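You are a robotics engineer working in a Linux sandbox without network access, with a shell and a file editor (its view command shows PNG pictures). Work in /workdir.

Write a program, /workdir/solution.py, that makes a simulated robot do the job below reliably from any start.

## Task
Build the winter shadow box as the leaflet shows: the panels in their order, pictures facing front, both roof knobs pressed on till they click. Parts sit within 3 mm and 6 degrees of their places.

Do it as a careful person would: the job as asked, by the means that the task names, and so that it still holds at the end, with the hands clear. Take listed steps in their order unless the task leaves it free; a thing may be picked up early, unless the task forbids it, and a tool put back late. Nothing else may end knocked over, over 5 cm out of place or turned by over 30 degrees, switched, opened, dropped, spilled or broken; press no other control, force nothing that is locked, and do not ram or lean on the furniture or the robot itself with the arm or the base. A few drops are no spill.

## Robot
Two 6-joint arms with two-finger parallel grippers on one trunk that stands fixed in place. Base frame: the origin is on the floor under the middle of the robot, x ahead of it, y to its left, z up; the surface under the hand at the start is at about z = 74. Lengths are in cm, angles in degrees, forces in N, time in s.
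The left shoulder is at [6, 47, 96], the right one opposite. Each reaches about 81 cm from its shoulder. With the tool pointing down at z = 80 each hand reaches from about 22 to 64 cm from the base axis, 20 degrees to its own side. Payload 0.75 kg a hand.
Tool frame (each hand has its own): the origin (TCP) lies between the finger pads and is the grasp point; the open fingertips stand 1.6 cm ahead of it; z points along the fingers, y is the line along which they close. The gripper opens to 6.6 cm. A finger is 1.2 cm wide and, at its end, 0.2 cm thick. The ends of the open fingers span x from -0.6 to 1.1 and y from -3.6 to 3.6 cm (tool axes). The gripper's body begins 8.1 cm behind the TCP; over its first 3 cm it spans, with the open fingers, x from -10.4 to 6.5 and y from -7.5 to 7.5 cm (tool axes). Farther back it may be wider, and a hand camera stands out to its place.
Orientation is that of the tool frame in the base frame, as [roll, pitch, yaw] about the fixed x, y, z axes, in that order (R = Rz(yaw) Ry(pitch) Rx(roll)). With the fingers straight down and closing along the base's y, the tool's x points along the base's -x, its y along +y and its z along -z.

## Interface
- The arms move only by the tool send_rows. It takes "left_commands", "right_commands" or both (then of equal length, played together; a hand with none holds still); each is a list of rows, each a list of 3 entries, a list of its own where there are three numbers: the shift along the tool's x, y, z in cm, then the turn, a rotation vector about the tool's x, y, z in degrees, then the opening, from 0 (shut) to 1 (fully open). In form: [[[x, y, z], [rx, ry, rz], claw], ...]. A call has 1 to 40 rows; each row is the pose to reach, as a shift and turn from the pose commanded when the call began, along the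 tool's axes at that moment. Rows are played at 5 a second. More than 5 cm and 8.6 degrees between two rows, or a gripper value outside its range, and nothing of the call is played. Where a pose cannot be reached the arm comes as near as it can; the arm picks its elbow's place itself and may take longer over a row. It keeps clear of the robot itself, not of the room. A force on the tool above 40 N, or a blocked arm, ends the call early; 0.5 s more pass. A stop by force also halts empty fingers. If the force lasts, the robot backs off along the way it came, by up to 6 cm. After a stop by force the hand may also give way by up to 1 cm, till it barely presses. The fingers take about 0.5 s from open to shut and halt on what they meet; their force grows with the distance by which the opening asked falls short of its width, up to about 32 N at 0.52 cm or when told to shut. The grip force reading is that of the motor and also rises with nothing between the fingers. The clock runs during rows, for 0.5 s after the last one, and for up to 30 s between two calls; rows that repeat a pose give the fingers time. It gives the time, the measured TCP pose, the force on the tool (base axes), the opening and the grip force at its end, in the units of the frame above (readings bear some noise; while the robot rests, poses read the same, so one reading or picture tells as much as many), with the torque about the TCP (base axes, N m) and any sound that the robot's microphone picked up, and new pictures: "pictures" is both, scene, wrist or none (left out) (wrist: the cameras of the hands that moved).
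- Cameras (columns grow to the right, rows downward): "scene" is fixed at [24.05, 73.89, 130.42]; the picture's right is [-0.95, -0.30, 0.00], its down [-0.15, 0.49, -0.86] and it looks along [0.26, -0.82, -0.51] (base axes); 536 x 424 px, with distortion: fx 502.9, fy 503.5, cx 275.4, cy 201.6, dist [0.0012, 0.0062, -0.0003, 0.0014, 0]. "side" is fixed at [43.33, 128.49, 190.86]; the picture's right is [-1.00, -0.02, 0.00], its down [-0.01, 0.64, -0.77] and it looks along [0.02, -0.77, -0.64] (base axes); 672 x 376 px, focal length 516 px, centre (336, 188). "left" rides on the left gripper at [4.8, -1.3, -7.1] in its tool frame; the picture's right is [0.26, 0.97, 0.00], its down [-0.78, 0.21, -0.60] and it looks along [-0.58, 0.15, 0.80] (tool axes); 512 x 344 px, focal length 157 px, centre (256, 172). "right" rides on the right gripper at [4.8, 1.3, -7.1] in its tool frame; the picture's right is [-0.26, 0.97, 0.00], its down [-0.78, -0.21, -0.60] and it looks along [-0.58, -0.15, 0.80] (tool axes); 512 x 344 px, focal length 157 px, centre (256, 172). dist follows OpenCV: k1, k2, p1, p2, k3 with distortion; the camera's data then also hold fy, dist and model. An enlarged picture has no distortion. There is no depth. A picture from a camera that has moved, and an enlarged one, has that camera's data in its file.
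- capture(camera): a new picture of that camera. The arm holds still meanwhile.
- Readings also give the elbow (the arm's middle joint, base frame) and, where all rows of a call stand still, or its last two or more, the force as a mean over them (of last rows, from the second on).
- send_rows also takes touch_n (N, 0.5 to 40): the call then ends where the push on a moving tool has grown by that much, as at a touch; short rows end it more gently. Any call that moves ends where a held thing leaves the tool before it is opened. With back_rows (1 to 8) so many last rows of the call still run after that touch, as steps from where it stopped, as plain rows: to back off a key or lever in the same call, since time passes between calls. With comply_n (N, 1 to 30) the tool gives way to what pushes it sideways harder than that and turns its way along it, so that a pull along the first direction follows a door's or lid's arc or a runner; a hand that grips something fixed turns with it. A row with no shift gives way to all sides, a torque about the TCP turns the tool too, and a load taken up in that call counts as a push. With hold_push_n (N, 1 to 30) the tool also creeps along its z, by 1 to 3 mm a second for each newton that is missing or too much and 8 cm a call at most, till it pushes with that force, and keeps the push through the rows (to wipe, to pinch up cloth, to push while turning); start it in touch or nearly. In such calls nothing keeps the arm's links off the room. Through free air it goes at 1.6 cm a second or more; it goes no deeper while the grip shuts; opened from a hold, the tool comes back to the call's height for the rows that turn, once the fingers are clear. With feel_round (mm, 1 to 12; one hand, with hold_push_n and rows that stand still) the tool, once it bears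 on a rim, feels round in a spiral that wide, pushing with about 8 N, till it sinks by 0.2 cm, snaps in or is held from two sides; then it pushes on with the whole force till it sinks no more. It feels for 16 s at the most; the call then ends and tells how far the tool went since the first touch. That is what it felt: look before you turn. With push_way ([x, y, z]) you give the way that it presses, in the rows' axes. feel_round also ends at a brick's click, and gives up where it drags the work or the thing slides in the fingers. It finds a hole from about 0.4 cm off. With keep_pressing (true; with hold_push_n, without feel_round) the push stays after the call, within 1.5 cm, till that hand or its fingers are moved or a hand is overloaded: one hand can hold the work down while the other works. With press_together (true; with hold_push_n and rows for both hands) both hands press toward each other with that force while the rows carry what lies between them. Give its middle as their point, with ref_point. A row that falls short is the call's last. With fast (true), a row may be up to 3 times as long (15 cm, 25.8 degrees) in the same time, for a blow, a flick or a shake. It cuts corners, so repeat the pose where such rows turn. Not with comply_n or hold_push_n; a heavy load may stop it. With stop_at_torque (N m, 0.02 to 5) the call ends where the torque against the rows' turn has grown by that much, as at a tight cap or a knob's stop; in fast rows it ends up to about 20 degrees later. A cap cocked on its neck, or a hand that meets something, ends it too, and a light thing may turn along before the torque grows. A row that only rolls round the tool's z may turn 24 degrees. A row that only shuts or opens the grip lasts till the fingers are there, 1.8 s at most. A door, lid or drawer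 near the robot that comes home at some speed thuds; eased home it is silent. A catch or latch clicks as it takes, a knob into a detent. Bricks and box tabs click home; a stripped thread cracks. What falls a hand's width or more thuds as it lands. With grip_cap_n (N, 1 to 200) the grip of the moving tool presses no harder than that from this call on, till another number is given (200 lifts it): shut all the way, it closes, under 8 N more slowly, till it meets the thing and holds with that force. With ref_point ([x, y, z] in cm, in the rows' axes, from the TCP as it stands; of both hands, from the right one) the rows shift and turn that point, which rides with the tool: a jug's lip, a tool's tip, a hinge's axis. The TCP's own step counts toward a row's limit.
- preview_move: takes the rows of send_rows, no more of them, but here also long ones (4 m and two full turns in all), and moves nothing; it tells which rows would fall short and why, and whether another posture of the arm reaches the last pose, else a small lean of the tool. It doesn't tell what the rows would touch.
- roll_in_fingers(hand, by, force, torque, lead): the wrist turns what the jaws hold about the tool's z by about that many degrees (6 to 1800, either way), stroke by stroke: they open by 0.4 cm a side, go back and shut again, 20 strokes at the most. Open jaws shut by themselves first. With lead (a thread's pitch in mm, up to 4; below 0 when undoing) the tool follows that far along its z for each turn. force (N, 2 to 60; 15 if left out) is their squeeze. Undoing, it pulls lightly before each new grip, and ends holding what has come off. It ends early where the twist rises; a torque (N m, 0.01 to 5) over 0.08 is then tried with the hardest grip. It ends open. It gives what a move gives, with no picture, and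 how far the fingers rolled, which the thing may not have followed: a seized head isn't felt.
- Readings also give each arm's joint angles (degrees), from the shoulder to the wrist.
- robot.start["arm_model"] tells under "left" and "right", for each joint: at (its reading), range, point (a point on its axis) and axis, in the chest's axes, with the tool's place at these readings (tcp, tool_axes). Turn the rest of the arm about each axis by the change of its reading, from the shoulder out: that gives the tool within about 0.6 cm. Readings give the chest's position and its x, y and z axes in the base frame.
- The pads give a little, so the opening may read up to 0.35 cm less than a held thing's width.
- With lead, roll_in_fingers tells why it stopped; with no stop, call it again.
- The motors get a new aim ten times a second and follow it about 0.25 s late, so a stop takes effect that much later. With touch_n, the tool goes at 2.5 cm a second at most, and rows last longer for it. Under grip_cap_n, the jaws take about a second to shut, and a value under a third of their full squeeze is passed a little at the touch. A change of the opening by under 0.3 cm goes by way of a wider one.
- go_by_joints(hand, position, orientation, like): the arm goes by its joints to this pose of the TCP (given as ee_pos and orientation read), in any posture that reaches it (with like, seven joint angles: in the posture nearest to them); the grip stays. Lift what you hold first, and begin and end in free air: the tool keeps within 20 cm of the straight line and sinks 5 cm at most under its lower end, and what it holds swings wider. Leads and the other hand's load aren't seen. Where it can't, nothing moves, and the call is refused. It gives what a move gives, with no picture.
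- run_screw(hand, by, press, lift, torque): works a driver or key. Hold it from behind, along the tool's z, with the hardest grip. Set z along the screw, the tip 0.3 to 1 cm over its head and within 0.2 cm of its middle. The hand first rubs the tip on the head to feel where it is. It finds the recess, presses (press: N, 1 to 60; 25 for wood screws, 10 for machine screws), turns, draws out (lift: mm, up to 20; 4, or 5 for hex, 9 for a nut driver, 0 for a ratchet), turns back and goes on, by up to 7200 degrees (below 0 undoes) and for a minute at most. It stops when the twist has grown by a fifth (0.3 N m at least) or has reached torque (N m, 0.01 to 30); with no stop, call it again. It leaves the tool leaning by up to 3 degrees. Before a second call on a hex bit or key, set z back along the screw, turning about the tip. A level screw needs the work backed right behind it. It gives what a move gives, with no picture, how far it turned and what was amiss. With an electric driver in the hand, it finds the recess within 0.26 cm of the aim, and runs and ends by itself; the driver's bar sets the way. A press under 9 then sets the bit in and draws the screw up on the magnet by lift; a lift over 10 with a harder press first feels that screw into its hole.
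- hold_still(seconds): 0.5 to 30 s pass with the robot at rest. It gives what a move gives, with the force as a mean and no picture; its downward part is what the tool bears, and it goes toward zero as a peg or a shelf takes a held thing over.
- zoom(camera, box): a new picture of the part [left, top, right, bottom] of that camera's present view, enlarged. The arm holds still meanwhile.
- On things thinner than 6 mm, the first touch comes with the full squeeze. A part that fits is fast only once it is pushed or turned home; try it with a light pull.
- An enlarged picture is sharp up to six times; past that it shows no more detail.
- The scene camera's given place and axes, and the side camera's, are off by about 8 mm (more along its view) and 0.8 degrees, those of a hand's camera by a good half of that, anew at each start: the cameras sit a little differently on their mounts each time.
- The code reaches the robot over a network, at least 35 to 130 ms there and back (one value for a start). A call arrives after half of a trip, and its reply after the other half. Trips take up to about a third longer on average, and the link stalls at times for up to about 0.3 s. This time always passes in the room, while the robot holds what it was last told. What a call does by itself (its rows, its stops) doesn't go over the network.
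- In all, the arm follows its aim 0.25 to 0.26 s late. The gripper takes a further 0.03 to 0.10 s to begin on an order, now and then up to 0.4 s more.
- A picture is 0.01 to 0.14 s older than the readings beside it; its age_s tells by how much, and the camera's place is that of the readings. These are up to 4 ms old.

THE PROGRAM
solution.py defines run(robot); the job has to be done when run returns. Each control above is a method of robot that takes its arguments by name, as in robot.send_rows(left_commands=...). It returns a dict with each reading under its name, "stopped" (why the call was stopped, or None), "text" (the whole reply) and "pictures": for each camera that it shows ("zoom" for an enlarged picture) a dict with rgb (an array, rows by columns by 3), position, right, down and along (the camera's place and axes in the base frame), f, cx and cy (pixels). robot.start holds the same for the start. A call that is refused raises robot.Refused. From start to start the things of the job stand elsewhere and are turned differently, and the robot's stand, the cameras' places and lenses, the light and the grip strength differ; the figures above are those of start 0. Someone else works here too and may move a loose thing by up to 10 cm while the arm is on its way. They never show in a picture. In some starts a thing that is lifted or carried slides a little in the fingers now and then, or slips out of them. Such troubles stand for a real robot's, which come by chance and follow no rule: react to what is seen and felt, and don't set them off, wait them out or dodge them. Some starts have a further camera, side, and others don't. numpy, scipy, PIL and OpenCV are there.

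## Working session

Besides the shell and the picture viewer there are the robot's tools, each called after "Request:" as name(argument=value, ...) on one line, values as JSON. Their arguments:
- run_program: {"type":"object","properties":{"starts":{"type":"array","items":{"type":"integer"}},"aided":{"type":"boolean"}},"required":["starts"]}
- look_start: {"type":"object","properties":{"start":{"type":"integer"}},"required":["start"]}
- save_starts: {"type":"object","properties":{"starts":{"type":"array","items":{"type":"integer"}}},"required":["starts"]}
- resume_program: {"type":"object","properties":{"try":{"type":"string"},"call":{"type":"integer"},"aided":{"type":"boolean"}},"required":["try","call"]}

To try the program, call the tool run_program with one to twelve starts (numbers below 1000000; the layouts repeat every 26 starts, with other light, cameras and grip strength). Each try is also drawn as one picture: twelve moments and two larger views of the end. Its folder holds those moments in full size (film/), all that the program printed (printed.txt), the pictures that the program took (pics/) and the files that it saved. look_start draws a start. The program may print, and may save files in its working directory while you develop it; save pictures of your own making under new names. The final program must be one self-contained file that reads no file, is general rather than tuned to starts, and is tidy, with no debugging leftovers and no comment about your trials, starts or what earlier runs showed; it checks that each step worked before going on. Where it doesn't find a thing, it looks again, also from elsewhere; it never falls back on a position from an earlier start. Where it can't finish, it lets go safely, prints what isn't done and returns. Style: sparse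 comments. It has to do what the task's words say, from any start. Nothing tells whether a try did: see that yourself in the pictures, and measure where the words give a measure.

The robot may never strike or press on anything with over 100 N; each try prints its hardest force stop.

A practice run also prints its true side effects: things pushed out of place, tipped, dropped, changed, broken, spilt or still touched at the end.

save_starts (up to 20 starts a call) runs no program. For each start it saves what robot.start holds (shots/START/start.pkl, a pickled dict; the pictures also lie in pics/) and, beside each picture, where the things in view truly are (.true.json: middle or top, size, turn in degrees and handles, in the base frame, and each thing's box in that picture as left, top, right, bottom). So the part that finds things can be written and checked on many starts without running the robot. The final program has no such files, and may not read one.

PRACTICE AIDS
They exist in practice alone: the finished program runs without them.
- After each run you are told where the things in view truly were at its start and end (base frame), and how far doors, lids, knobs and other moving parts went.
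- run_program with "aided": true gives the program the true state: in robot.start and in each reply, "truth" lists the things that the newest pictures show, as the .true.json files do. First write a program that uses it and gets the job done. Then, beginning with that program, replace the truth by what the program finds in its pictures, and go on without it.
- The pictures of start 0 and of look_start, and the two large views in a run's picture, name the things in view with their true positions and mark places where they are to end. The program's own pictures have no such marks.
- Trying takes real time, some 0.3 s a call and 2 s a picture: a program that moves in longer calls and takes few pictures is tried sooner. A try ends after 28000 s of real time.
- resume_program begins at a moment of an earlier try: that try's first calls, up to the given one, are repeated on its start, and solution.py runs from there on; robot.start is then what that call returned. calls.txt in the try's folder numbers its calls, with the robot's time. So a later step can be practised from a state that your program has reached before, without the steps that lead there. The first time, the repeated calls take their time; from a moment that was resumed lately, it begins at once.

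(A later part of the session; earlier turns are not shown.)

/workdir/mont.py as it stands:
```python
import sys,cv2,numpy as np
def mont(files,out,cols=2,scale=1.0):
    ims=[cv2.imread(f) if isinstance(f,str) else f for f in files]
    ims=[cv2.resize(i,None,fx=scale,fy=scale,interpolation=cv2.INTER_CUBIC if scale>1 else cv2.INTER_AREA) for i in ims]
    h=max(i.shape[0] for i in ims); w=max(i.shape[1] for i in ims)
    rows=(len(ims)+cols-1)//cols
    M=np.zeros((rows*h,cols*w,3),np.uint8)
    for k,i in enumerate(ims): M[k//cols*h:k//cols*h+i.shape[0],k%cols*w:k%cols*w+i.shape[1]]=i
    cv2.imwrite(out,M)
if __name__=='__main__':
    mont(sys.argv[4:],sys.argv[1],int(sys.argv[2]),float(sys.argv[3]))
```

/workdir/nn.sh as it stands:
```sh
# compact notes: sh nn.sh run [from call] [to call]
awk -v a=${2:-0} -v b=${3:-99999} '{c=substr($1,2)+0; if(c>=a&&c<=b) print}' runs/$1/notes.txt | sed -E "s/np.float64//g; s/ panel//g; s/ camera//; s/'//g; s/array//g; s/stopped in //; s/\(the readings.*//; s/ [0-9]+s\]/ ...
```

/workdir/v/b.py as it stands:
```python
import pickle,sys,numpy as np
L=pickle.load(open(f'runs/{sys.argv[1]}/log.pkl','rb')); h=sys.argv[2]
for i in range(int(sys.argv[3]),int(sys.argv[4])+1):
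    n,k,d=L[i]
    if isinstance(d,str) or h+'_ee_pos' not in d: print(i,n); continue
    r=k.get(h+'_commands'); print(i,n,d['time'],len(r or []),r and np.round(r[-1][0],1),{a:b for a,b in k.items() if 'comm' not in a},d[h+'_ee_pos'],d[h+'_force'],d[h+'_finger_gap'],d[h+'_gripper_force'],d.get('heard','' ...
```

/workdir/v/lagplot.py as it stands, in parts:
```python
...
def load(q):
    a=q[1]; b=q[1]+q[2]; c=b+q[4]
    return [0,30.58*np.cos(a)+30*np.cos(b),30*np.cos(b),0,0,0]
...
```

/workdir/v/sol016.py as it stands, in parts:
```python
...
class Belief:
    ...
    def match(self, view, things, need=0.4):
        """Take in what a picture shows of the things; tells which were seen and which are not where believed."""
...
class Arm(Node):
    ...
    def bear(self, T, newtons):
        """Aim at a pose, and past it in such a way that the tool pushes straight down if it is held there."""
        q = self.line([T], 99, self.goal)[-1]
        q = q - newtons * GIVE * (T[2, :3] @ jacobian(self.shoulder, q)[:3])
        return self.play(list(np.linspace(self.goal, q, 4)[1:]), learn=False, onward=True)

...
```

View /tmp/m.png

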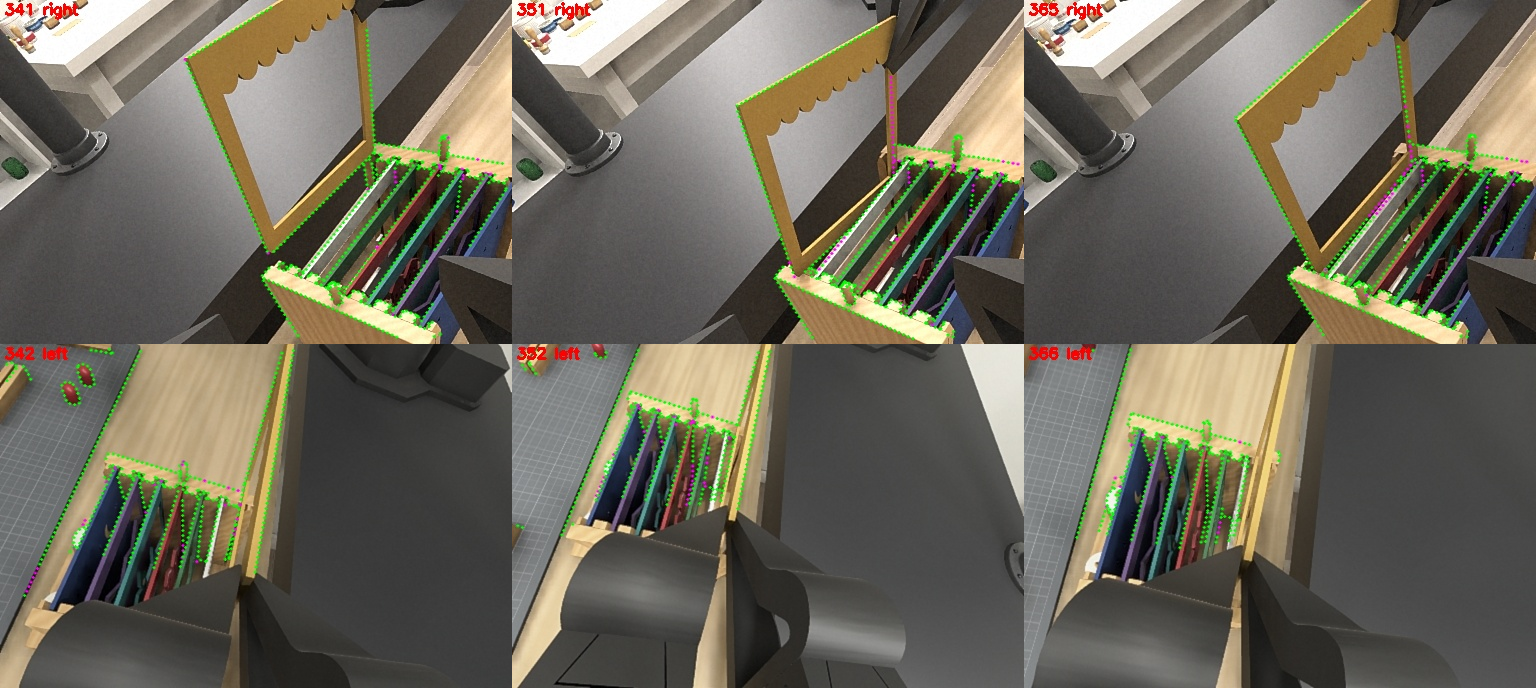

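```bash
cd /workdir && cat > v/drag.py <<'E'
# python3 v/drag.py RUNPREFIX : where the board (or sky slot neighbours) moved
import pickle,sys,glob,numpy as np,re
for d in sorted(glob.glob(f'runs/{sys.argv[1]}_*')):
    L=pickle.load(open(d+'/log.pkl','rb')); last=None; out=[]
    ch=[(int(m[1]),m[2],m[3]) for m in (re.match(r'\[(\d+) .*choose (\w+).*\), (-?\d+), array',l) for l in open(d+'/notes.txt')) if m]
    for i,(n,k,r) in enumerate(L):
        if isinstance(r,str): continue
        for t in r.get('truth') or []:
            if 'kit board' in t['name']:
                p=np.r_[t['centre'][:2],t['yaw']]
                if last is not None and np.abs(p-last)[:2].max()>.15:
                    c=[c for c in ch if c[0]<i][-1:] 
                    out.append(f"{i}{c and c[0][1:]}{np.round(p-last,1)}")
                    last=p
                if last is None: last=p
    print(d[5:],*out)
E
python3 v/drag.py 015; python3 v/drag.py 016; python3 v/drag.py 017; ls runs | cut -d_ -f1 | uniq -c | tr '\n' ' '
```

```text
015_start55 325('snowman', '-12')[-0.5 -0.1  0. ]
015_start57 222('tower', '28')[-0.2  0.1  1. ]
015_start60 309('tower', '16')[-0.3  0.1  0. ]
015_start63
015_start64 243('tower', '24')[-0.2  0.   1. ] 340('snowman', '-12')[-0.4  0.  -1. ]
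015_start66
015_start67 626('snowman', '-28')[-0.2  0.   0. ]
015_start68 273('tower', '36')[-0.2  0.   0. ] 373('snowman', '-28')[-0.2  0.   0. ]
015_start73 331('tower', '20')[-0.2  0.1  0. ] 429('snowman', '-12')[-0.3 -0.1  0. ]
015_start75 211('mountain', '-12')[-0.2 -0.1  0. ] 244('tower', '28')[-0.2  0.1  0. ] 343('snowman', '-28')[-0.4 -0.1  0. ]
015_start76 204('tower', '24')[-0.3  0.1  0. ] 303('snowman', '-16')[-0.2 -0.1  0. ]
015_start78 279('tower', '20')[-0.2  0.   0. ] 375('snowman', '-16')[-0.3 -0.1  0. ]
016_start101 255('tower', '28')[-0.2  0.   0. ]
016_start102 60('frame', '0')[ 3.6  0.4 -2. ] 61('frame', '0')[0.2 0.1 0. ] 62('frame', '0')[ 0.4  0.1 -1. ]
016_start63
016_start67
016_start73 231('tower', '20')[-0.3  0.1  0. ]
016_start81 278('snowman', '-12')[-0.1 -0.2  0. ]
016_start83 286('tower', '28')[-0.3  0.3  1. ] 287('tower', '28')[-0.1  0.2  0. ]
016_start86 73('tea', '0')[5. 0. 0.] 74('tea', '0')[-5.  0.  0.] 74('tea', '0')[5. 0. 0.] 75('tea', '0')[-5.  0.  0.] 75('tea', '0')[5. 0. 0.] 76('tea', '0')[-5.  0.  0.] 76('tea', '0')[5. 0. 0.] 77('tea', '0')[-5.  0.  0.] 77('tea', '0')[5. 0. 0.] 78('tea', '0')[-5.  0.  0.] 78('tea', '0')[5. 0. 0.] 79('tea', '0')[-5.  0.  0.] 79('tea', '0')[5. 0. 0.] 80('tea', '0')[-5.  0.  0.] 80('tea', '0')[5. 0. 0.] 81('tea', '0')[-5.  0.  0.] 81('tea', '0')[5. 0. 0.] 82('tea', '0')[-5.  0.  0.] 82('tea', '0')[5. 0. 0.] 83('tea', '0')[-5.  0.  0.] 83('tea', '0')[5. 0. 0.] 84('tea', '0')[-5.  0.  0.] 84('tea', '0')[5. 0. 0.] 85('tea', '0')[-5.  0.  0.] 85('tea', '0')[5. 0. 0.] 86('tea', '0')[-5.  0.  0.] 86('tea', '0')[5. 0. 0.] 87('tea', '0')[-5.  0.  0.] 87('tea', '0')[5. 0. 0.] 88('tea', '0')[-5.  0.  0.] 88('tea', '0')[5. 0. 0.] 89('tea', '0')[-5.  0.  0.] 89('tea', '0')[5. 0. 0.] 90('tea', '0')[-5.  0.  0.] 90('tea',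 '0')[5. 0. 0.] 91('tea', '0')[-5.  0.  0.] 91('tea', '0')[5. 0. 0.] 92('tea', '0')[-5.  0.  0.] 92('tea', '0')[5. 0. 0.] 93('tea', '0')[-5.  0.  0.] 93('tea', '0')[5. 0. 0.] 94('tea', '0')[-5.  0.  0.] 94('tea', '0')[5. 0. 0.] 95('tea', '0')[-5.  0.  0.] 95('tea', '0')[5. 0. 0.] 96('tea', '0')[-5.  0.  0.] 112('tea', '0')[5. 0. 0.] 113('tea', '0')[-5.  0.  0.] 113('tea', '0')[5. 0. 0.] 114('tea', '0')[-5.  0.  0.] 114('tea', '0')[5. 0. 0.] 115('tea', '0')[-5.  0.  0.] 115('tea', '0')[5. 0. 0.] 116('tea', '0')[-5.  0.  0.] 116('tea', '0')[5. 0. 0.] 117('tea', '0')[-5.  0.  0.] 117('tea', '0')[5. 0. 0.] 118('tea', '0')[-5.  0.  0.] 118('tea', '0')[5. 0. 0.] 119('tea', '0')[-5.  0.  0.] 119('tea', '0')[5. 0. 0.] 120('tea', '0')[-5.  0.  0.] 120('tea', '0')[5. 0. 0.] 121('tea', '0')[-5.  0.  0.] 121('tea', '0')[5. 0. 0.] 122('tea', '0')[-5.  0.  0.] 122('tea', '0')[5. 0. 0.] 123('tea', '0')[-5.  0.  0.] 123('tea', '0')[5. 0. 0.] 124('tea', '0')[-5.  0.  0.] 124('tea', '0')[5. 0. 0.] 125('tea', '0')[-5.  0.  0.] 125('tea', '0')[5. 0. 0.] 126('tea', '0')[-5.  0.  0.] 126('tea', '0')[5. 0. 0.] 127('tea', '0')[-5.  0.  0.] 127('tea', '0')[5. 0. 0.] 128('tea', '0')[-5.  0.  0.] 128('tea', '0')[5. 0. 0.] 129('tea', '0')[-5.  0.  0.] 129('tea', '0')[5. 0. 0.] 130('tea', '0')[-5.  0.  0.] 130('tea', '0')[5. 0. 0.] 131('tea', '0')[-5.  0.  0.] 131('tea', '0')[5. 0. 0.] 132('tea', '0')[-5.  0.  0.] 132('tea', '0')[5. 0. 0.] 133('tea', '0')[-5.  0.  0.] 133('tea', '0')[5. 0. 0.] 134('tea', '0')[-5.  0.  0.] 134('tea', '0')[5. 0. 0.] 135('tea', '0')[-5.  0.  0.] 135('tea', '0')[5. 0. 0.] 136('tea', '0')[-5.  0.  0.] 136('tea', '0')[5. 0. 0.] 137('tea', '0')[-5.  0.  0.] 137('tea', '0')[5. 0. 0.] 138('tea', '0')[-5.  0.  0.] 138('tea', '0')[5. 0. 0.] 139('tea', '0')[-5.  0.  0.] 139('tea',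 '0')[5. 0. 0.] 140('tea', '0')[-5.  0.  0.] 140('tea', '0')[5. 0. 0.] 141('sky', '0')[-5.  0.  0.] 176('mountain', '0')[5. 0. 0.] 177('mountain', '0')[-5.  0.  0.] 177('mountain', '0')[5. 0. 0.] 178('mountain', '0')[-5.  0.  0.] 178('mountain', '0')[5. 0. 0.] 179('mountain', '0')[-5.  0.  0.] 241('cottage', '0')[5. 0. 0.] 242('cottage', '0')[-5.1  0.1  0. ] 242('cottage', '0')[ 5.1 -0.1  0. ] 243('cottage', '0')[-5.1  0.1  0. ] 395('knob', '0')[ 5.1 -0.1  0. ] 396('knob', '0')[-5.1  0.1  0. ] 396('knob', '0')[ 5.1 -0.1  0. ] 397('knob', '0')[-5.1  0.1  0. ] 397('knob', '0')[ 5.1 -0.1  0. ] 398('knob', '0')[-5.1  0.1  0. ] 398('knob', '0')[ 5.1 -0.1  0. ] 399('knob', '0')[-5.1  0.1  0. ] 399('knob', '0')[ 5.1 -0.1  0. ] 400('knob', '0')[-5.1  0.1  0. ] 400('knob', '0')[ 5.1 -0.1  0. ] 401('knob', '0')[-5.1  0.1  0. ] 401('knob', '0')[ 5.1 -0.1  0. ] 402('knob', '0')[-5.1  0.1  0. ] 402('knob', '0')[ 5.1 -0.1  0. ] 403('knob', '0')[-5.1  0.1  0. ] 439('knob', '0')[ 5.1 -0.1  0. ] 440('knob', '0')[-5.1  0.1  0. ] 440('knob', '0')[ 5.1 -0.1  0. ] 441('knob', '0')[-5.1  0.1  0. ] 441('knob', '0')[ 5.1 -0.1  0. ] 442('knob', '0')[-5.1  0.1  0. ]
016_start89 243('tower', '20')[-0.2  0.1  0. ]
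016_start93
016_start94 294('snowman', '-28')[-0.2  0.   0. ]
016_start97 303('snowman', '-16')[-0.2  0.   0. ]
017_start102 237('tower', '20')[-0.5  0.2  1. ]
017_start109 209('tower', '28')[-0.3  0.1  1. ] 210('tower', '28')[-0.4  0.2  0. ] 308('snowman', '0')[-0.2  0.1  1. ] 339('arch', '-12')[-0.3 -0.4  0. ] 340('arch', '-12')[-0.2 -0.2  0. ] 343('arch', '-12')[-0.3 -0.2  0. ]
017_start115 239('tower', '20')[-0.4  0.1  1. ] 240('tower', '20')[-0.2  0.1  0. ] 241('tower', '20')[-0.2  0.1  0. ] 523('snowman', '-16')[-0.2  0.1  0. ] 524('snowman', '-16')[-0.6 -0.3 -1. ]
017_start116 204('tower', '24')[-0.2  0.   1. ] 205('tower', '24')[-0.4  0.2  0. ] 206('tower', '24')[-0.2  0.1  0. ] 308('snowman', '-12')[-0.2 -0.1  0. ] 309('snowman', '-12')[-0.3 -0.2 -1. ]
017_start119 198('tower', '36')[-0.2  0.1  0. ] 296('snowman', '-28')[-0.4 -0.1  0. ] 331('arch', '20')[-0.7  0.3  1. ] 332('arch', '20')[-0.2  0.   0. ]
017_start120 210('tower', '36')[-0.2  0.   0. ] 211('tower', '36')[-0.2  0.1  0. ] 306('snowman', '-28')[-0.3 -0.1  0. ] 307('snowman', '-28')[-0.3 -0.1  0. ] 342('arch', '20')[-0.3  0.1  0. ]
017_start125 238('tower', '16')[-0.7  0.2  1. ] 239('tower', '16')[-0.2  0.1  0. ] 241('tower', '16')[-0.2  0.1  1. ] 349('snowman', '-12')[-0.2 -0.1 -1. ] 350('snowman', '-12')[-0.3 -0.2  0. ] 351('snowman', '-12')[-0.2 -0.1 -1. ]
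017_start127 194('mountain', '-12')[-0.6 -0.2 -1. ] 195('mountain', '-12')[-0.2 -0.1  0. ] 231('tower', '32')[-0.2  0.   0. ] 232('tower', '32')[-0.2  0.1  0. ] 356('snowman', '-24')[-0.2  0.   0. ] 357('snowman', '-24')[-0.2 -0.1  0. ] 358('snowman', '-24')[-0.2 -0.1  0. ]
017_start73 243('tower', '16')[-0.3  0.1  0. ] 244('tower', '16')[-0.3  0.1  1. ] 245('tower', '16')[-0.2  0.1  0. ] 247('tower', '16')[-0.3  0.   1. ] 252('tower', '16')[-0.2  0.   0. ] 350('snowman', '-12')[-0.2 -0.1 -1. ] 352('snowman', '-12')[-0.3 -0.2  0. ]
017_start81 207('tower', '20')[-0.3  0.1  1. ] 208('tower', '20')[-0.3  0.1  0. ] 297('snowman', '-12')[-0.4 -0.2  0. ]
017_start83 29('frame', '0')[0.2 0.  0. ] 218('tower', '28')[-0.5  0.2  1. ] 345('arch', '12')[-0.7  0.4  1. ]
017_start89 252('tower', '20')[-0.4  0.2  1. ] 254('tower', '20')[-0.5  0.2  0. ] 365('snowman', '-12')[-0.4 -0.3 -1. ]
      1 002       1 004       4 005       2 006       1 007       1 008       1 009       3 010       8 011       4 012       8 013       8 014      12 015      12 016      12 017 
```

```bash
cd /workdir && for r in 016_start93 016_start94 016_start73 017_start73; do echo $r; sh nn.sh $r | awk '/choose (tower|snowman)/{p=1} /watch/{p=0} p && /choose|reach|gap|rise|STOP|snug/' | cut -c1-110; done
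```

```text
016_start93
 192 choose tower left 14.1 -6.67 -.56 8.67 .66 .48 -.57 36 -16. -15. 33. -56. 38. -109. 
 200 reach tower .07 -.08 -.09 
 201 gap .65 -16.81 4.83 4.38 24.4
 202 rise 5.4 .07 -.01 5.81 14.1 -4.6 -6.6 .15
 203 snug .15 -.78 -.1 -.36 -.34 5.76 -.72 
 288 choose snowman right 10.4 6.72 -.36 8.81 -.7 .31 -.64 -24 1. -19. 37. 57. 55. 91. 
 296 reach snowman .01 .06 .1 
 297 gap .65 -2.68 -.04 -.28 25.1
 298 rise 5.3 -.1 .03 5.11 -4.4 .1 -8.2 .17
 299 snug .17 .86 -.26 -.98 -.3 -5.35 1.63 
016_start94
 186 choose tower left 14.4 -6.67 -.56 8.67 .66 .48 -.57 36 -16. -15. 33. -58. 38. -105. 
 193 reach tower -.02 -.07 .15 
 194 gap .63 -22.21 6.97 5.9 32.9
 195 rise 5.5 -.54 .02 1.81 21. -6.3 -20.7 .6
 196 STOP row 12 left hand : the force on the tool passed its limit at 40 N 
 196 rise 5.5 -.83 -.18 2.25 -4.5 1.4 1.4 .51
 197 rise 5.5 .13 .32 8.07 17.2 -3.9 -5.2 .12
 198 snug .12 -.49 -.15 -.72 -.15 4.73 -.63 
 285 choose snowman right 9.8 6.69 -.42 8.81 -.68 .36 -.64 -28 3. -20. 41. 54. 52. 90. 
 292 reach snowman -.1 .08 .03 
 293 gap .6 -1.15 -.9 2.84 33.5
 294 rise 5.2 -.06 .09 5.35 -3.8 -.4 -7.4 .15
 295 snug .15 .99 -.26 -.94 -.41 -4.53 1.27 
016_start73
 219 choose tower left 7.6 -6.68 -.28 8.93 .66 .24 -.71 20 -13. -23. 42. -47. 53. -96. 
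 229 reach tower -.23 -.05 -.07 
 230 gap .45 -10.18 2.08 3.66 33.5
 231 rise 5.5 -.01 .02 5.23 -.3 .1 -7.6 .15
 232 snug .15 .09 -0. .02 -.06 -.59 .46 
 316 choose snowman right 6.7 6.78 -.19 8.81 -.75 .16 -.64 -12 8. -22. 45. 51. 58. 82. 
 326 reach snowman -0. -.06 -.06 
 327 gap .3 13.4 .81 -1.03 32.7
 328 rise 5.3 -.11 -.02 5.1 -.7 1.1 -7.9 .12
 329 snug .12 -.5 -.26 -.18 -.88 4.95 -.79 
017_start73
 232 choose tower left 7.3 -6.76 -.25 8.81 .74 .21 -.64 16 -11. -20. 41. -54. 56. -88. 
 241 reach tower -.13 -.03 -.05 
 242 gap .39 26.62 -4.65 -3.77 32.9
 243 prise 4.3 -1. 1.2 .3
 244 STOP row 9 left hand : the force on the tool passed its limit at 40 N 
 244 rise 4.1 -.45 .13 .21 -6.8 -.1 .9 .27
 245 STOP row 9 left hand : the force on the tool passed its limit at 40 N 
 245 rise 4.1 -.71 .24 .28 -4.7 1.2 -.7 .27
 246 STOP row 5 left hand : the force on the tool passed its limit at 40 N 
 246 rise 4.1 -.75 .23 .3 -6.2 -.3 .2 .27
 247 STOP row 11 left hand : the force on the tool passed its limit at 40 N 
 247 rise 4.1 -.98 .18 .52 -7.4 .6 -.7 .27
 248 STOP row 8 left hand : the force on the tool passed its limit at 40 N 
 248 rise 4.1 -1.09 .14 .57 -8.3 .3 .9 .24
 249 STOP row 10 left hand : the force on the tool passed its limit at 40 N 
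 249 rise 4.1 -1.19 .13 .68 -8.3 -.4 .8 .24
 250 STOP row 6 left hand : the force on the tool passed its limit at 40 N 
 250 rise 4.1 -1.25 .1 .72 -7.9 .8 1.3 .21
 251 STOP row 8 left hand : the force on the tool passed its limit at 40 N 
 251 rise 4.1 -1.3 .1 .78 -8.3 -.1 -.1 .21
 252 STOP row 6 left hand : the force on the tool passed its limit at 40 N 
 252 rise 4.1 -1.4 .07 .82 -10. .2 .5 .21
 253 rise 2.3 0. -.12 3.33 13.3 -2.4 -8.4 .15
 339 choose snowman right 6.3 6.78 -.19 8.81 -.75 .16 -.64 -12 8. -22. 44. 52. 59. 81. 
 348 reach snowman -.04 -.07 -.37 
 349 gap .3 9.84 .74 .87 32.7
 350 prise 3.4 1.1 .7 .24
 351 STOP row 10 right hand : the force on the tool passed its limit at 40 N 
 351 rise 4.2 -.44 -.16 .48 -10.1 -.4 -.5 .21
 352 STOP row 8 right hand : the force on the tool passed its limit at 40 N 
 352 rise 4.2 -.59 -.3 .66 -12.4 -1.6 1.4 .18
 353 STOP row 8 right hand : the force on the tool passed its limit at 40 N 
 353 rise 4.2 -.68 -.29 .79 -.4 .3 -1.7 .18
 354 STOP row 6 right hand : the force on the tool passed its limit at 40 N 
 354 rise 4.2 -.74 -.26 .85 -1.9 1. -1.4 .18
 355 STOP row 6 right hand : the force on the tool passed its limit at 40 N 
 355 rise 4.2 -.74 -.26 .93 -1.6 -.2 -.2 .15
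 356 STOP row 5 right hand : the force on the tool passed its limit at 40 N 
 356 rise 4.2 -.82 -.25 1. -13.5 .8 -.6 .15
 357 rise 4.2 .13 -.21 9.52 -.1 1.8 -8.2 .12
 358 snug .12 -.04 -.25 -.04 -.95 1.03 -.57 
```

```bash
cd /workdir && W=170 sh nn.sh 017_start125 440 470; echo; W=170 sh nn.sh 017_start127 566 594
```

```text
 442 align 2 .1 .46 .03 .11 .53 .05 .12 .23 .03 -> .07 -.02 .01 .07 .01 .02 .07 -.07 .01 
 443 enter -.02 .13 .19 -.02 .24 .21 -.01 .18 .2 -1.1 1.4 7.9 
 444 enter -.66 .32 1.83 -.63 .5 2.35 -.24 .41 2.07 -4.3 -14.3 14.8 
 445 look left {frame .83 sky .7 mountain .94 tower .93 cottage .85 fir .81 snowman .87} 
 446 look right {board .94 frame .72 sky .87 mountain .7 tower .91 cottage .98 fir .91 tea light .94} MISSED snowman 
 446 feet -.17 .54 -.47 -.16 .41 -.18 5.21 .89 8.51 | 24.2 .4 90.6 -89 T 24.4 .4 90.9 -86.0 3 
 449 align 0 .03 .54 -1.02 -.01 .41 -1.85 -.64 .67 -1.4 -> -.04 -.09 -.02 -.03 .03 .01 -.01 -0. -0. 
 450 look left {frame .87 sky .71 mountain .92 tower .94 cottage .84 fir .79 snowman .86} 
 451 look right {board .94 frame .65 sky .87 mountain .86 tower .91 cottage .92 fir .89 snowman .49 tea light .92} 
 451 feet -.1 .45 .41 -.04 .59 1.7 5.11 .85 8.6 | 24.1 -.1 91.9 -90 T 24.3 -.1 92.3 -88.0 4 
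 455 align 1 .1 .45 -.14 .12 .59 .03 .24 .36 -.07 -> -.11 -.1 .06 -.11 -.04 .1 -.08 -.08 .08 
 456 enter .11 .03 .13 .12 .09 .16 .14 .09 .14 -4. -3.3 4.7 
 457 enter -.72 .35 1.76 -.69 .56 2.31 -.28 .42 2.02 -5.9 -16.3 15. 
 458 look left {frame .88 sky .71 mountain .94 tower .94 cottage .85 fir .79 snowman .87} 
 459 look right {board .92 frame .65 sky .92 mountain .65 tower .91 cottage .98 fir .88 snowman .42 tea light .91} 
 459 feet .13 .42 -1.63 .13 .3 -1.65 5.16 .85 8.58 | 24.1 .2 89.3 -89 T 24.3 .7 90.4 -87.0 6 
 460 down 4.09 .14 .1 .22 -.5 -5.5 7.4 
 464 look left {frame .78 sky .62 mountain .96 tower .94 cottage .87 fir .85 tea light .88} MISSED snowman 
 465 look right {board .85 frame .78 sky .86 mountain .85 tower .78 cottage .89 fir .86 tea light .81} MISSED snowman 
 466 look left {frame .81 sky .61 mountain .92 tower .92 cottage .85 fir .9 tea light .87} MISSED snowman 
 467 look right {board .86 frame .71 sky .91 mountain .85 tower .83 cottage .91 fir .89 snowman .93 tea light .88} 
 468 look left {frame .8 sky .61 mountain .94 tower .92 cottage .88 fir .85 snowman .5 tea light .91} 
 469 look right {board .87 frame .7 sky .93 mountain .84 tower .85 cottage .94 fir .87 snowman .94 tea light .85} 
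 469 placed snowman 1.09 .34 -2.74 -3.17 -6.58 4.57 | 24.3 -.2 78. -85 T 24.1 .8 88.0 -87.0 39 | 30. .4 80.7 -90 T 29.4 .2 80.7 -90.0 0 
 469 choose snowman None
 469 TROUBLE the snowman cannot be pressed down
 469 choose snowman None
 469 TROUBLE the snowman cannot be pressed down
 469 choose snowman None
 469 TROUBLE the snowman cannot be pressed down
 469 choose snowman None
 469 TROUBLE the snowman cannot be pressed down

 566 rise 3.9 -.18 -.01 3.85 -.2 .2 -8.9 .14
 566 use 1.30
 567 watch 40 30 25
 568 look left {frame .87 sky .81 mountain .94 tower .92 cottage .84 snowman .89} MISSED fir 
 569 look right {frame .63 mountain .88 tower .79 cottage .8 fir .72 snowman .6} 
 569 feet -.45 -.13 3.9 -.46 .22 3.93 5.16 1.15 8.74 | 26.1 .2 94.7 -89 T 26.7 1.7 96.2 -90.0 2 
 571 align 0 -.65 -.13 3.35 -.61 .22 2.26 .21 .22 2.84 -> -.13 -.05 .09 -.13 -.12 .09 -.13 -.08 .09 
 572 look left {frame .87 sky .81 mountain .94 tower .94 cottage .79 snowman .81} MISSED fir 
 573 look right {board .96 frame .71 sky .87 mountain .87 tower .9 cottage .82 snowman .47 tea light .92} MISSED fir 
 573 feet .18 .11 .04 .13 .07 1.17 5.23 1.14 9.36 | 26. .1 91.4 -91 T 26.7 1.5 93.3 -92.0 5 
 578 align 1 -.02 .11 -.51 -.02 .07 -.5 -.02 .15 -.5 -> -.07 -.08 .24 -.07 -.08 .24 -.07 -.08 .24 
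 579 enter .07 -.02 .08 .07 -.03 .11 .06 -.02 .09 1.1 3.3 5.9 
 580 enter -.16 -.02 .42 -.16 -.07 .33 -.09 -.03 .38 8. 19.5 2.9 
 581 look left {frame .83 sky .81 mountain .94 tower .93 cottage .82 snowman .77} MISSED fir 
 582 look right {board .91 frame .78 sky .86 mountain .83 tower .71 cottage .76 snowman .45 tea light .92} MISSED fir 
 582 feet .15 .28 -2.19 .15 .26 -1.97 5.14 1.13 9.5 | 26.3 -.3 88.7 -90 T 26.9 1.2 90.9 -91.0 3 
 583 STOP row 7 right hand : the force on the tool passed its limit at 40 N 
 583 down 2.89 -.47 .43 6.71 -4.4 -9.9 -5.1 
 587 look left {frame .8 sky .71 mountain .93 tower .9 cottage .83 snowman .48 tea light .96} MISSED fir 
 588 look right {frame .67 mountain .83 tower .53 cottage .49 fir .58} MISSED snowman 
 588 placed snowman 0. 0. -.77 -0. .05 .01 | 26. -.2 79.9 -90 T 25.5 .3 87.5 -69.0 53 | 32.2 -.3 80.6 -90 T 31.4 .3 80.7 -91.0 0 
 588 choose snowman left .0 -0. -.42 12.2 0. 0. -1. 0 -67. -41. 59. 0. 72. 113. 
 592 look left {} MISSED tower fir snowman cottage frame 
 593 look left {frame .48} MISSED tower mountain fir snowman cottage 
 593 TROUBLE the snowman is not where it was
```

```bash
cd /workdir && W=170 sh nn.sh 017_start116 455 480 | grep -v -E " cand | fit "; python3 v/b.py 017_start116 right 468 475;  W=170 sh nn.sh 017_start83 25 48| grep -v -E " cand | fit ";  W=170 sh nn.sh 017_start83 335 390 | grep -v look
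```

```text
 455 down 3.19 -.15 -.4 .07 2. -2.5 5.1 
 459 look right {frame .82 sky .81 mountain .85 tower .95 cottage .93 fir .91 snowman .92 arch .78} 
 460 look left {frame .77 sky .92 mountain .83 tower .92 cottage .91 fir .87 snowman .88 arch .75} 
 460 placed arch -.01 -.01 .01 -.08 -.04 -.01 | 22.7 -.9 80.6 -90 T 21.8 -.9 80.8 -90.0 0 | 30.7 -.8 80.5 -90 T 29.8 -.9 80.7 -90.0 0 
 460 CHECKPOINT
 460 choose roof right .8 -.69 0. 2.51 .17 -0. -.98 0 -2. -28. 56. 9. 56. 114. 
 463 look right {roof .94} MISSED knob 
 465 look right {roof .93} 
 469 reach roof -.08 0. .06 
 470 gap 1.51 8.24 .06 -2.17 32.3
 471 rise 3.1 -.1 -.07 2.73 -1.6 .4 -9.4 1.51
 472 STOP row 26 right hand : the held thing left the tool; the commanded pose is now the measured one
 472 SOUND heard thud
 472 TROUBLE the roof has slipped from the fingers
 477 look right {board .88 arch .56} MISSED tea light tea light fir sky cottage snowman mountain tower frame 
 480 look left {board .89 frame .53 cottage .4 arch .91 tea light .82 knob .94} MISSED tea light sky mountain snowman tower fir 
468 send_rows 866.0 3 [-0.2 -0.1  0.1] {} [60.78, -46.96, 76.62] [-17.9, 0.3, 2.4] 4.2 0.0  
469 send_rows 868.1 8 [ 0.6  0.9 -2.5] {} [60.82, -47.03, 76.94] [8.1, -0.5, -6.0] 4.2 0.1  
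470 send_rows 869.5 3 [0. 0. 0.] {} [60.9, -47.06, 76.99] [-1.1, 0.0, -1.5] 1.51 32.3  
471 send_rows 872.0 9 [ 0.4  0.1 -3.1] {} [60.82, -47.15, 79.71] [-1.6, 0.4, -9.4] 1.51 33.2  
472 send_rows 877.7 30 [ 24.  -51.7 -10.1] {} [27.63, -7.43, 102.3] [-2.2, -2.7, -2.6] 0.0 25.4 thud stopped in row 26 (right hand): the held thing left the tool; the commanded pose is now the measured one
473 send_rows 878.6 2 [ 0.2  0.2 -0. ] {} [27.73, -7.47, 102.32] [-5.0, -8.6, -4.2] 0.0 25.4  
474 send_rows 880.0 3 [0. 0. 0.] {} [27.83, -7.49, 102.36] [-3.6, -7.8, -4.4] 3.0 0.0  
475 send_rows 881.9 7 [-0.   0.9 -7.6] {} [28.05, -8.63, 108.73] [0.2, 1.4, -6.9] 3.0 0.0  
 26 look right {board .82 frame .91 roof .91 sky .79 mountain .69 tower .86 cottage .93 snowman .78 arch .76 tea light .75 knob .91} 
 28 look right {board .7 frame .9 sky .89 mountain .87 cottage .92 fir .62 snowman .8 tea light .85} 
 28 CHECKPOINT
 28 frame way -.85 .51 3.66 3.58 
 28 CHECKPOINT
 28 frame way -.85 .51 3.66 3.58 
 28 CHECKPOINT
 28 frame way -.85 .51 3.66 3.58 
 28 choose frame right .9 6.8 .02 9.44 -0. -.26 -.97 0 46. -32. 51. -13. 59. -123. 
 28 carry 34 28. 0. -90
 31 look right {board .9 frame .43 sky .4 cottage .93 fir .72 arch .69 knob .89} 
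 33 look right {board .86 frame .49 sky .81 fir .76 arch .82} 
 35 reach frame .08 -.03 .08 
 36 gap .0 -5.85 -5.38 2.38 24.1
 37 TROUBLE the fingers have missed the frame
 38 frame way -.85 .52 3.66 3.58 
 38 choose frame right 2.2 6.8 1.82 9.44 -0. -.26 -.97 0 47. -34. 53. -14. 59. -122. 
 38 carry 34 28. 0. -90
 40 look right {board .92 sky .63 fir .8 arch .79 knob .88} MISSED frame 
 41 look right {board .9 sky .74 fir .81 arch .73 knob .89} MISSED frame 
 41 TROUBLE the frame is not where it was
 43 look right {board .89 roof .74 sky .72 mountain .77 cottage .95 fir .71 snowman .56 arch .86 tea light .56 knob .89} 
 43 ends 315.04 54.0 -16.0 80 201.00 59.12 -16.90 260 
 43 found frame | 54.4 -15.2 81.4 88 T 55.9 -15.2 81.3 88.0 0 
 43 frame way -.87 .37 3.64 3.55 
 43 choose frame right 2.2 6.8 -1.44 9.18 -0. -.5 -.87 0 44. -27. 44. -28. 51. -118. 
 43 carry 36 28. 0. -90
 45 look right {board .88 frame .87 sky .59 mountain .46 tower .92 arch .78 tea light .86} 
 47 look right {board .89 frame .85 sky .8 tower .91 fir .73 arch .78 tea light .71} 
 342 reach arch -.02 -.03 -.14 
 343 gap .38 13.39 -5.36 1.71 29.6
 344 prise 22.4 -11.2 -12.5 .32
 345 rise 4.4 -.71 .29 .64 17.4 -8.7 -25.2 .27
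 346 rise 4.4 -.83 .3 .97 20.7 -9.7 -25.4 .23
 347 rise 4.4 -.84 .33 1.23 12.4 -6.5 -27.3 .21
 348 rise 4.4 -.11 .09 6.44 .3 -.1 -7.6 .19
 349 snug .19 -.02 -.11 -.34 -.35 -.23 .21 
 349 use 3.36
 350 watch 40 30 25
 353 feet -1.06 -.41 3.73 -1.08 -.28 4.48 -4.7 .01 8.16 | 21.4 1.5 95. -91 T 21.3 1.1 95.1 -89.0 4 
 355 align 0 -1.26 -.41 3.18 -1.24 -.28 2.81 -.96 -.55 3.02 -> .03 -.39 .24 .03 -.23 .26 .02 -.36 .25 
 357 feet .28 .33 .78 .22 .37 1.99 -4.75 -.01 8.15 | 22.2 .4 92.2 -91 T 22.0 .0 92.4 -90.0 5 
 361 align 1 .08 .33 .23 .07 .37 .32 0. .23 .27 -> .02 -.07 .03 .02 -.03 .05 .01 -.06 .04 
 362 enter .2 -.01 .45 .18 .06 .64 .05 .01 .53 -1.4 .4 6.6 
 363 enter .72 .34 2.11 .68 .51 2.77 .19 .3 2.41 -6.6 19.2 17.1 
 365 feet -.01 .79 -.21 -.01 .82 -.16 -4.63 .07 8.25 | 22.8 .2 90.7 -92 T 22.6 -.2 90.9 -91.0 2 
 368 align 0 -.21 .79 -.76 -.16 .82 -1.82 .64 .98 -1.26 -> .08 -.19 -.07 .07 -.13 -.02 .03 -.19 -.05 
 370 feet -.16 .19 -.11 -.19 .14 .81 -4.41 .22 8.9 | 22.2 .7 91.2 -92 T 22.5 .0 92.2 -91.0 5 
 377 align 2 -.36 .19 -.66 -.34 .14 -.85 -.19 .43 -.75 -> .09 -.06 .02 .09 -.04 .08 .04 -.08 .05 
 378 enter -.1 .1 -.04 -.09 .11 -.1 -.05 .09 -.07 0. -3.6 5.2 
 379 enter .46 .12 1.25 .45 .21 1.57 .21 .11 1.4 -5.7 15.4 10.6 
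 381 feet -.2 .65 -.16 -.21 .73 -.39 -4.48 .24 8.23 | 22.7 .2 90.5 -92 T 23.1 -.4 90.8 -91.0 3 
 384 align 0 -.4 .65 -.71 -.36 .73 -2.05 .67 1.01 -1.35 -> .14 -.25 -.14 .14 -.16 -.12 .12 -.22 -.13 
 386 feet .03 .48 .95 .01 .5 1.7 -4.54 .28 7.8 | 22.4 .4 92.1 -92 T 22.8 -.3 92.2 -91.0 9 
 388 align 0 -.17 .48 .4 -.14 .5 .04 .13 .52 .24 -> .02 -.11 .07 .02 -.1 .07 .02 -.16 .07 
 388 TROUBLE the left arm cannot reach
 389 rise 1.4 -.4 .04 1.02 -.3 .7 -9.5 .19
 389 use None
 389 hand over .7 31. -0. 94. 0. 0. 1. -135 2.56 -0. 10.32 -.42 0. -.91 
```

```bash
cd /workdir && W=170 sh nn.sh 017_start83 389 425; R=runs/017_start83; ls $R/o039* $R/o040*; python3 mont.py /tmp/m.png 3 1.0 $(ls $R/o039* $R/o040* | head -6)
```

```text
 389 rise 1.4 -.4 .04 1.02 -.3 .7 -9.5 .19
 389 use None
 389 hand over .7 31. -0. 94. 0. 0. 1. -135 2.56 -0. 10.32 -.42 0. -.91 
 393 look right {board .86 frame .72 mountain .41 tower .48 cottage .55 snowman .69 tea light .53} MISSED sky arch fir 
 394 look right {board .91 frame .73 mountain .57 tower .6 cottage .66 snowman .83 arch .82 tea light .62} MISSED sky fir 
 397 look right {board .87 frame .75 sky .53 mountain .4 tower .56 cottage .61 fir .47 snowman .8 tea light .6} MISSED arch 
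 398 look right {board .86 frame .77 sky .47 mountain .49 tower .49 cottage .55 snowman .78 arch .69 tea light .52} MISSED fir 
 401 reach arch .1 .02 .07 
 402 gap .21 3.23 8.64 .32 30.2
 407 watch 40 30 25
 409 look left {frame .9 sky .88 mountain .77 tower .86 cottage .94 fir .91 snowman .94 arch .96} 
 410 look right {board .9 frame .75 sky .73 mountain .87 tower .91 cottage .95 fir .81 snowman .96 arch .73 tea light .89} 
 410 feet 1.38 .99 4.8 1.47 1.07 6.29 .03 -.03 7.77 | 22.7 -2. 96.4 -92 T 22.6 -1.7 96.6 -91.0 7 
 412 align 0 1.58 .99 4.25 1.62 1.07 4.62 1.88 .62 4.4 -> .05 -.09 .05 .05 -.2 .07 .07 -.17 .06 
 413 look left {frame .88 sky .94 mountain .74 tower .86 cottage .9 fir .87 snowman .93 arch .95} 
 414 look right {board .93 frame .7 sky .79 mountain .86 tower .9 cottage .93 fir .78 snowman .98 arch .76 tea light .78} 
 414 feet -.25 .3 .66 -.19 .33 1.89 .25 -.04 7.66 | 22.2 -.3 92.1 -92 T 22.0 -.2 92.2 -91.0 6 
 420 align 2 -.05 .3 .11 -.04 .33 .22 .04 .29 .16 -> .04 -.16 .01 .04 -.15 .02 .04 -.12 .02 
 421 enter -.16 -.02 .18 -.15 -.02 .24 -.11 .02 .21 0. 3.5 5.7 
 422 enter .19 .36 .65 .19 .45 .79 .29 .34 .72 -4.7 -14.1 5.6 
 423 look left {frame .55 sky .91 mountain .76 tower .84 cottage .9 fir .83 snowman .82 arch .85} 
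 424 look right {board .89 frame .64 sky .83 mountain .83 tower .89 cottage .95 fir .85 snowman .84 arch .56} 
 424 feet -1.02 .66 -3.25 -.58 .7 .08 .11 -.05 7.78 | 22.9 -0. 89.1 -92 T 22.5 .3 89.6 -92.0 15 
runs/017_start83/o0393.jpg
runs/017_start83/o0394.jpg
runs/017_start83/o0397.jpg
runs/017_start83/o0398.jpg
runs/017_start83/o0409.jpg
```

View /tmp/m.png

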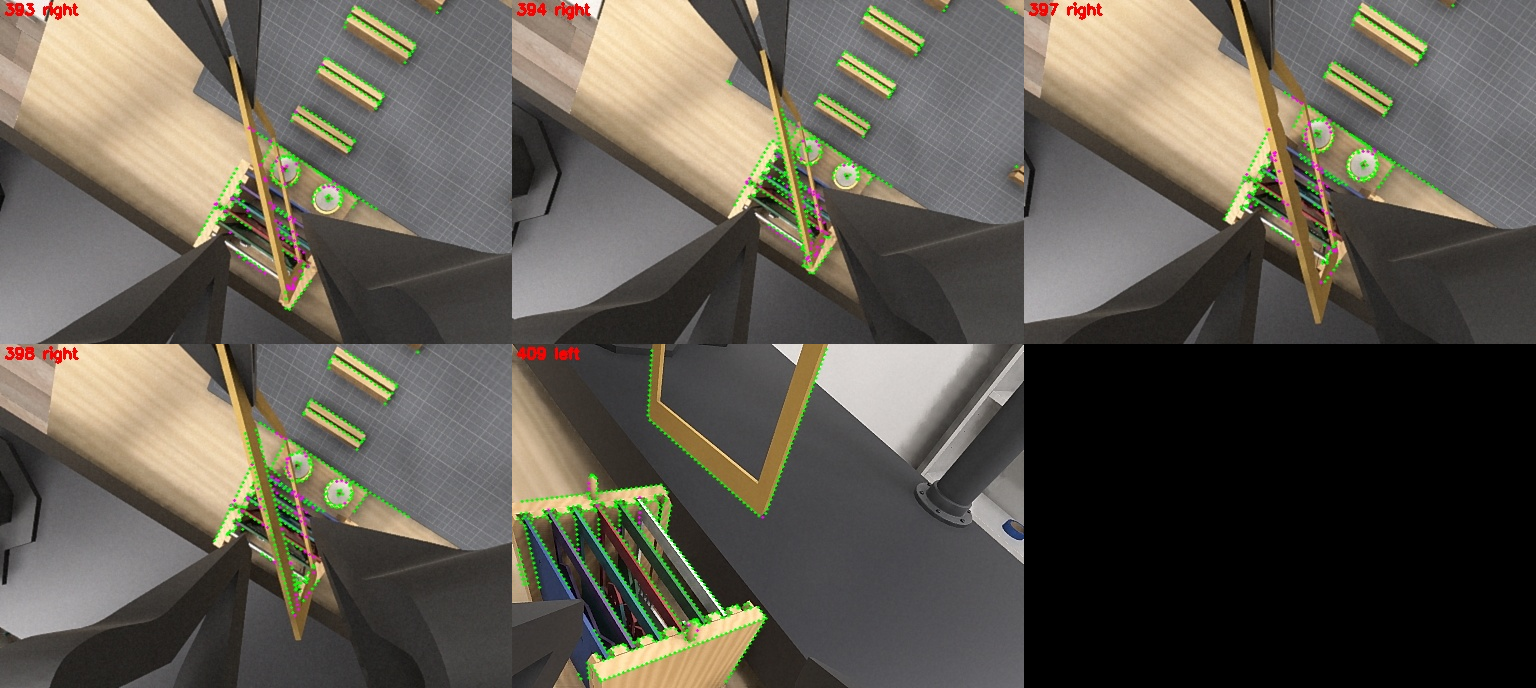

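```bash
cd /workdir && cat v/sub.py
python3 - <<'E'
import re,glob
import numpy as np
# share of the target at sight
out={}
for f in glob.glob('runs/01[567]_*/notes.txt'):
    tgt=None
    for l in open(f):
        m=re.match(r"\[\d+ \d+s\] choose (tea light|\w+ panel|\w+) ",l)
        if m: tgt=m[1]
        if re.search(r'\] (reach|TROUBLE)',l): tgt=None
        if tgt and ' look ' in l:
            m=re.search(r"'%s': ([\d.]+)"%tgt,l)
            out.setdefault(tgt,[]).append(float(m[1]) if m else 0)
for k,v in out.items(): print(k,len(v),np.sort(v)[:22])
E
```

```text
def sub(p,*pairs):
    p='/workdir/src/'+p+'.py'; s=open(p).read()
    for a,b in pairs:
        assert s.count(a)==1,(p,a,s.count(a)); s=s.replace(a,b)
    open(p,'w').write(s)
frame 82 [0.   0.   0.   0.   0.43 0.49 0.69 0.71 0.72 0.72 0.75 0.78 0.79 0.79
 0.79 0.79 0.79 0.79 0.79 0.79 0.8  0.81]
tea light 194 [0.   0.   0.   0.   0.   0.   0.   0.   0.   0.   0.   0.   0.56 0.58
 0.64 0.66 0.66 0.66 0.7  0.71 0.72 0.73]
sky panel 78 [0.   0.   0.   0.   0.   0.   0.   0.   0.   0.   0.51 0.55 0.63 0.65
 0.65 0.67 0.67 0.67 0.67 0.67 0.68 0.68]
mountain panel 66 [0.62 0.63 0.64 0.64 0.66 0.67 0.68 0.69 0.71 0.71 0.72 0.75 0.75 0.75
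 0.75 0.76 0.76 0.76 0.77 0.77 0.77 0.78]
tower panel 66 [0.74 0.74 0.76 0.77 0.78 0.79 0.79 0.79 0.79 0.8  0.8  0.81 0.81 0.82
 0.83 0.83 0.83 0.84 0.84 0.84 0.84 0.84]
cottage panel 64 [0.48 0.8  0.85 0.85 0.85 0.86 0.88 0.88 0.89 0.89 0.9  0.9  0.9  0.9
 0.91 0.91 0.91 0.91 0.91 0.91 0.91 0.92]
fir panel 68 [0.   0.   0.   0.44 0.51 0.52 0.52 0.57 0.58 0.75 0.76 0.77 0.77 0.78
 0.78 0.78 0.79 0.79 0.8  0.8  0.8  0.81]
snowman panel 68 [0.   0.   0.76 0.76 0.79 0.79 0.8  0.81 0.82 0.82 0.83 0.84 0.84 0.84
 0.84 0.84 0.84 0.84 0.85 0.85 0.85 0.85]
arch panel 62 [0.68 0.7  0.72 0.73 0.73 0.73 0.75 0.75 0.76 0.77 0.77 0.77 0.78 0.79
 0.79 0.8  0.8  0.82 0.83 0.84 0.84 0.85]
roof 64 [0.   0.   0.   0.   0.66 0.67 0.73 0.74 0.8  0.81 0.82 0.84 0.85 0.86
 0.86 0.87 0.88 0.89 0.89 0.89 0.89 0.89]
knob 120 [0.   0.   0.71 0.78 0.78 0.79 0.79 0.8  0.8  0.8  0.81 0.81 0.81 0.81
 0.81 0.81 0.81 0.82 0.82 0.82 0.82 0.82]
```

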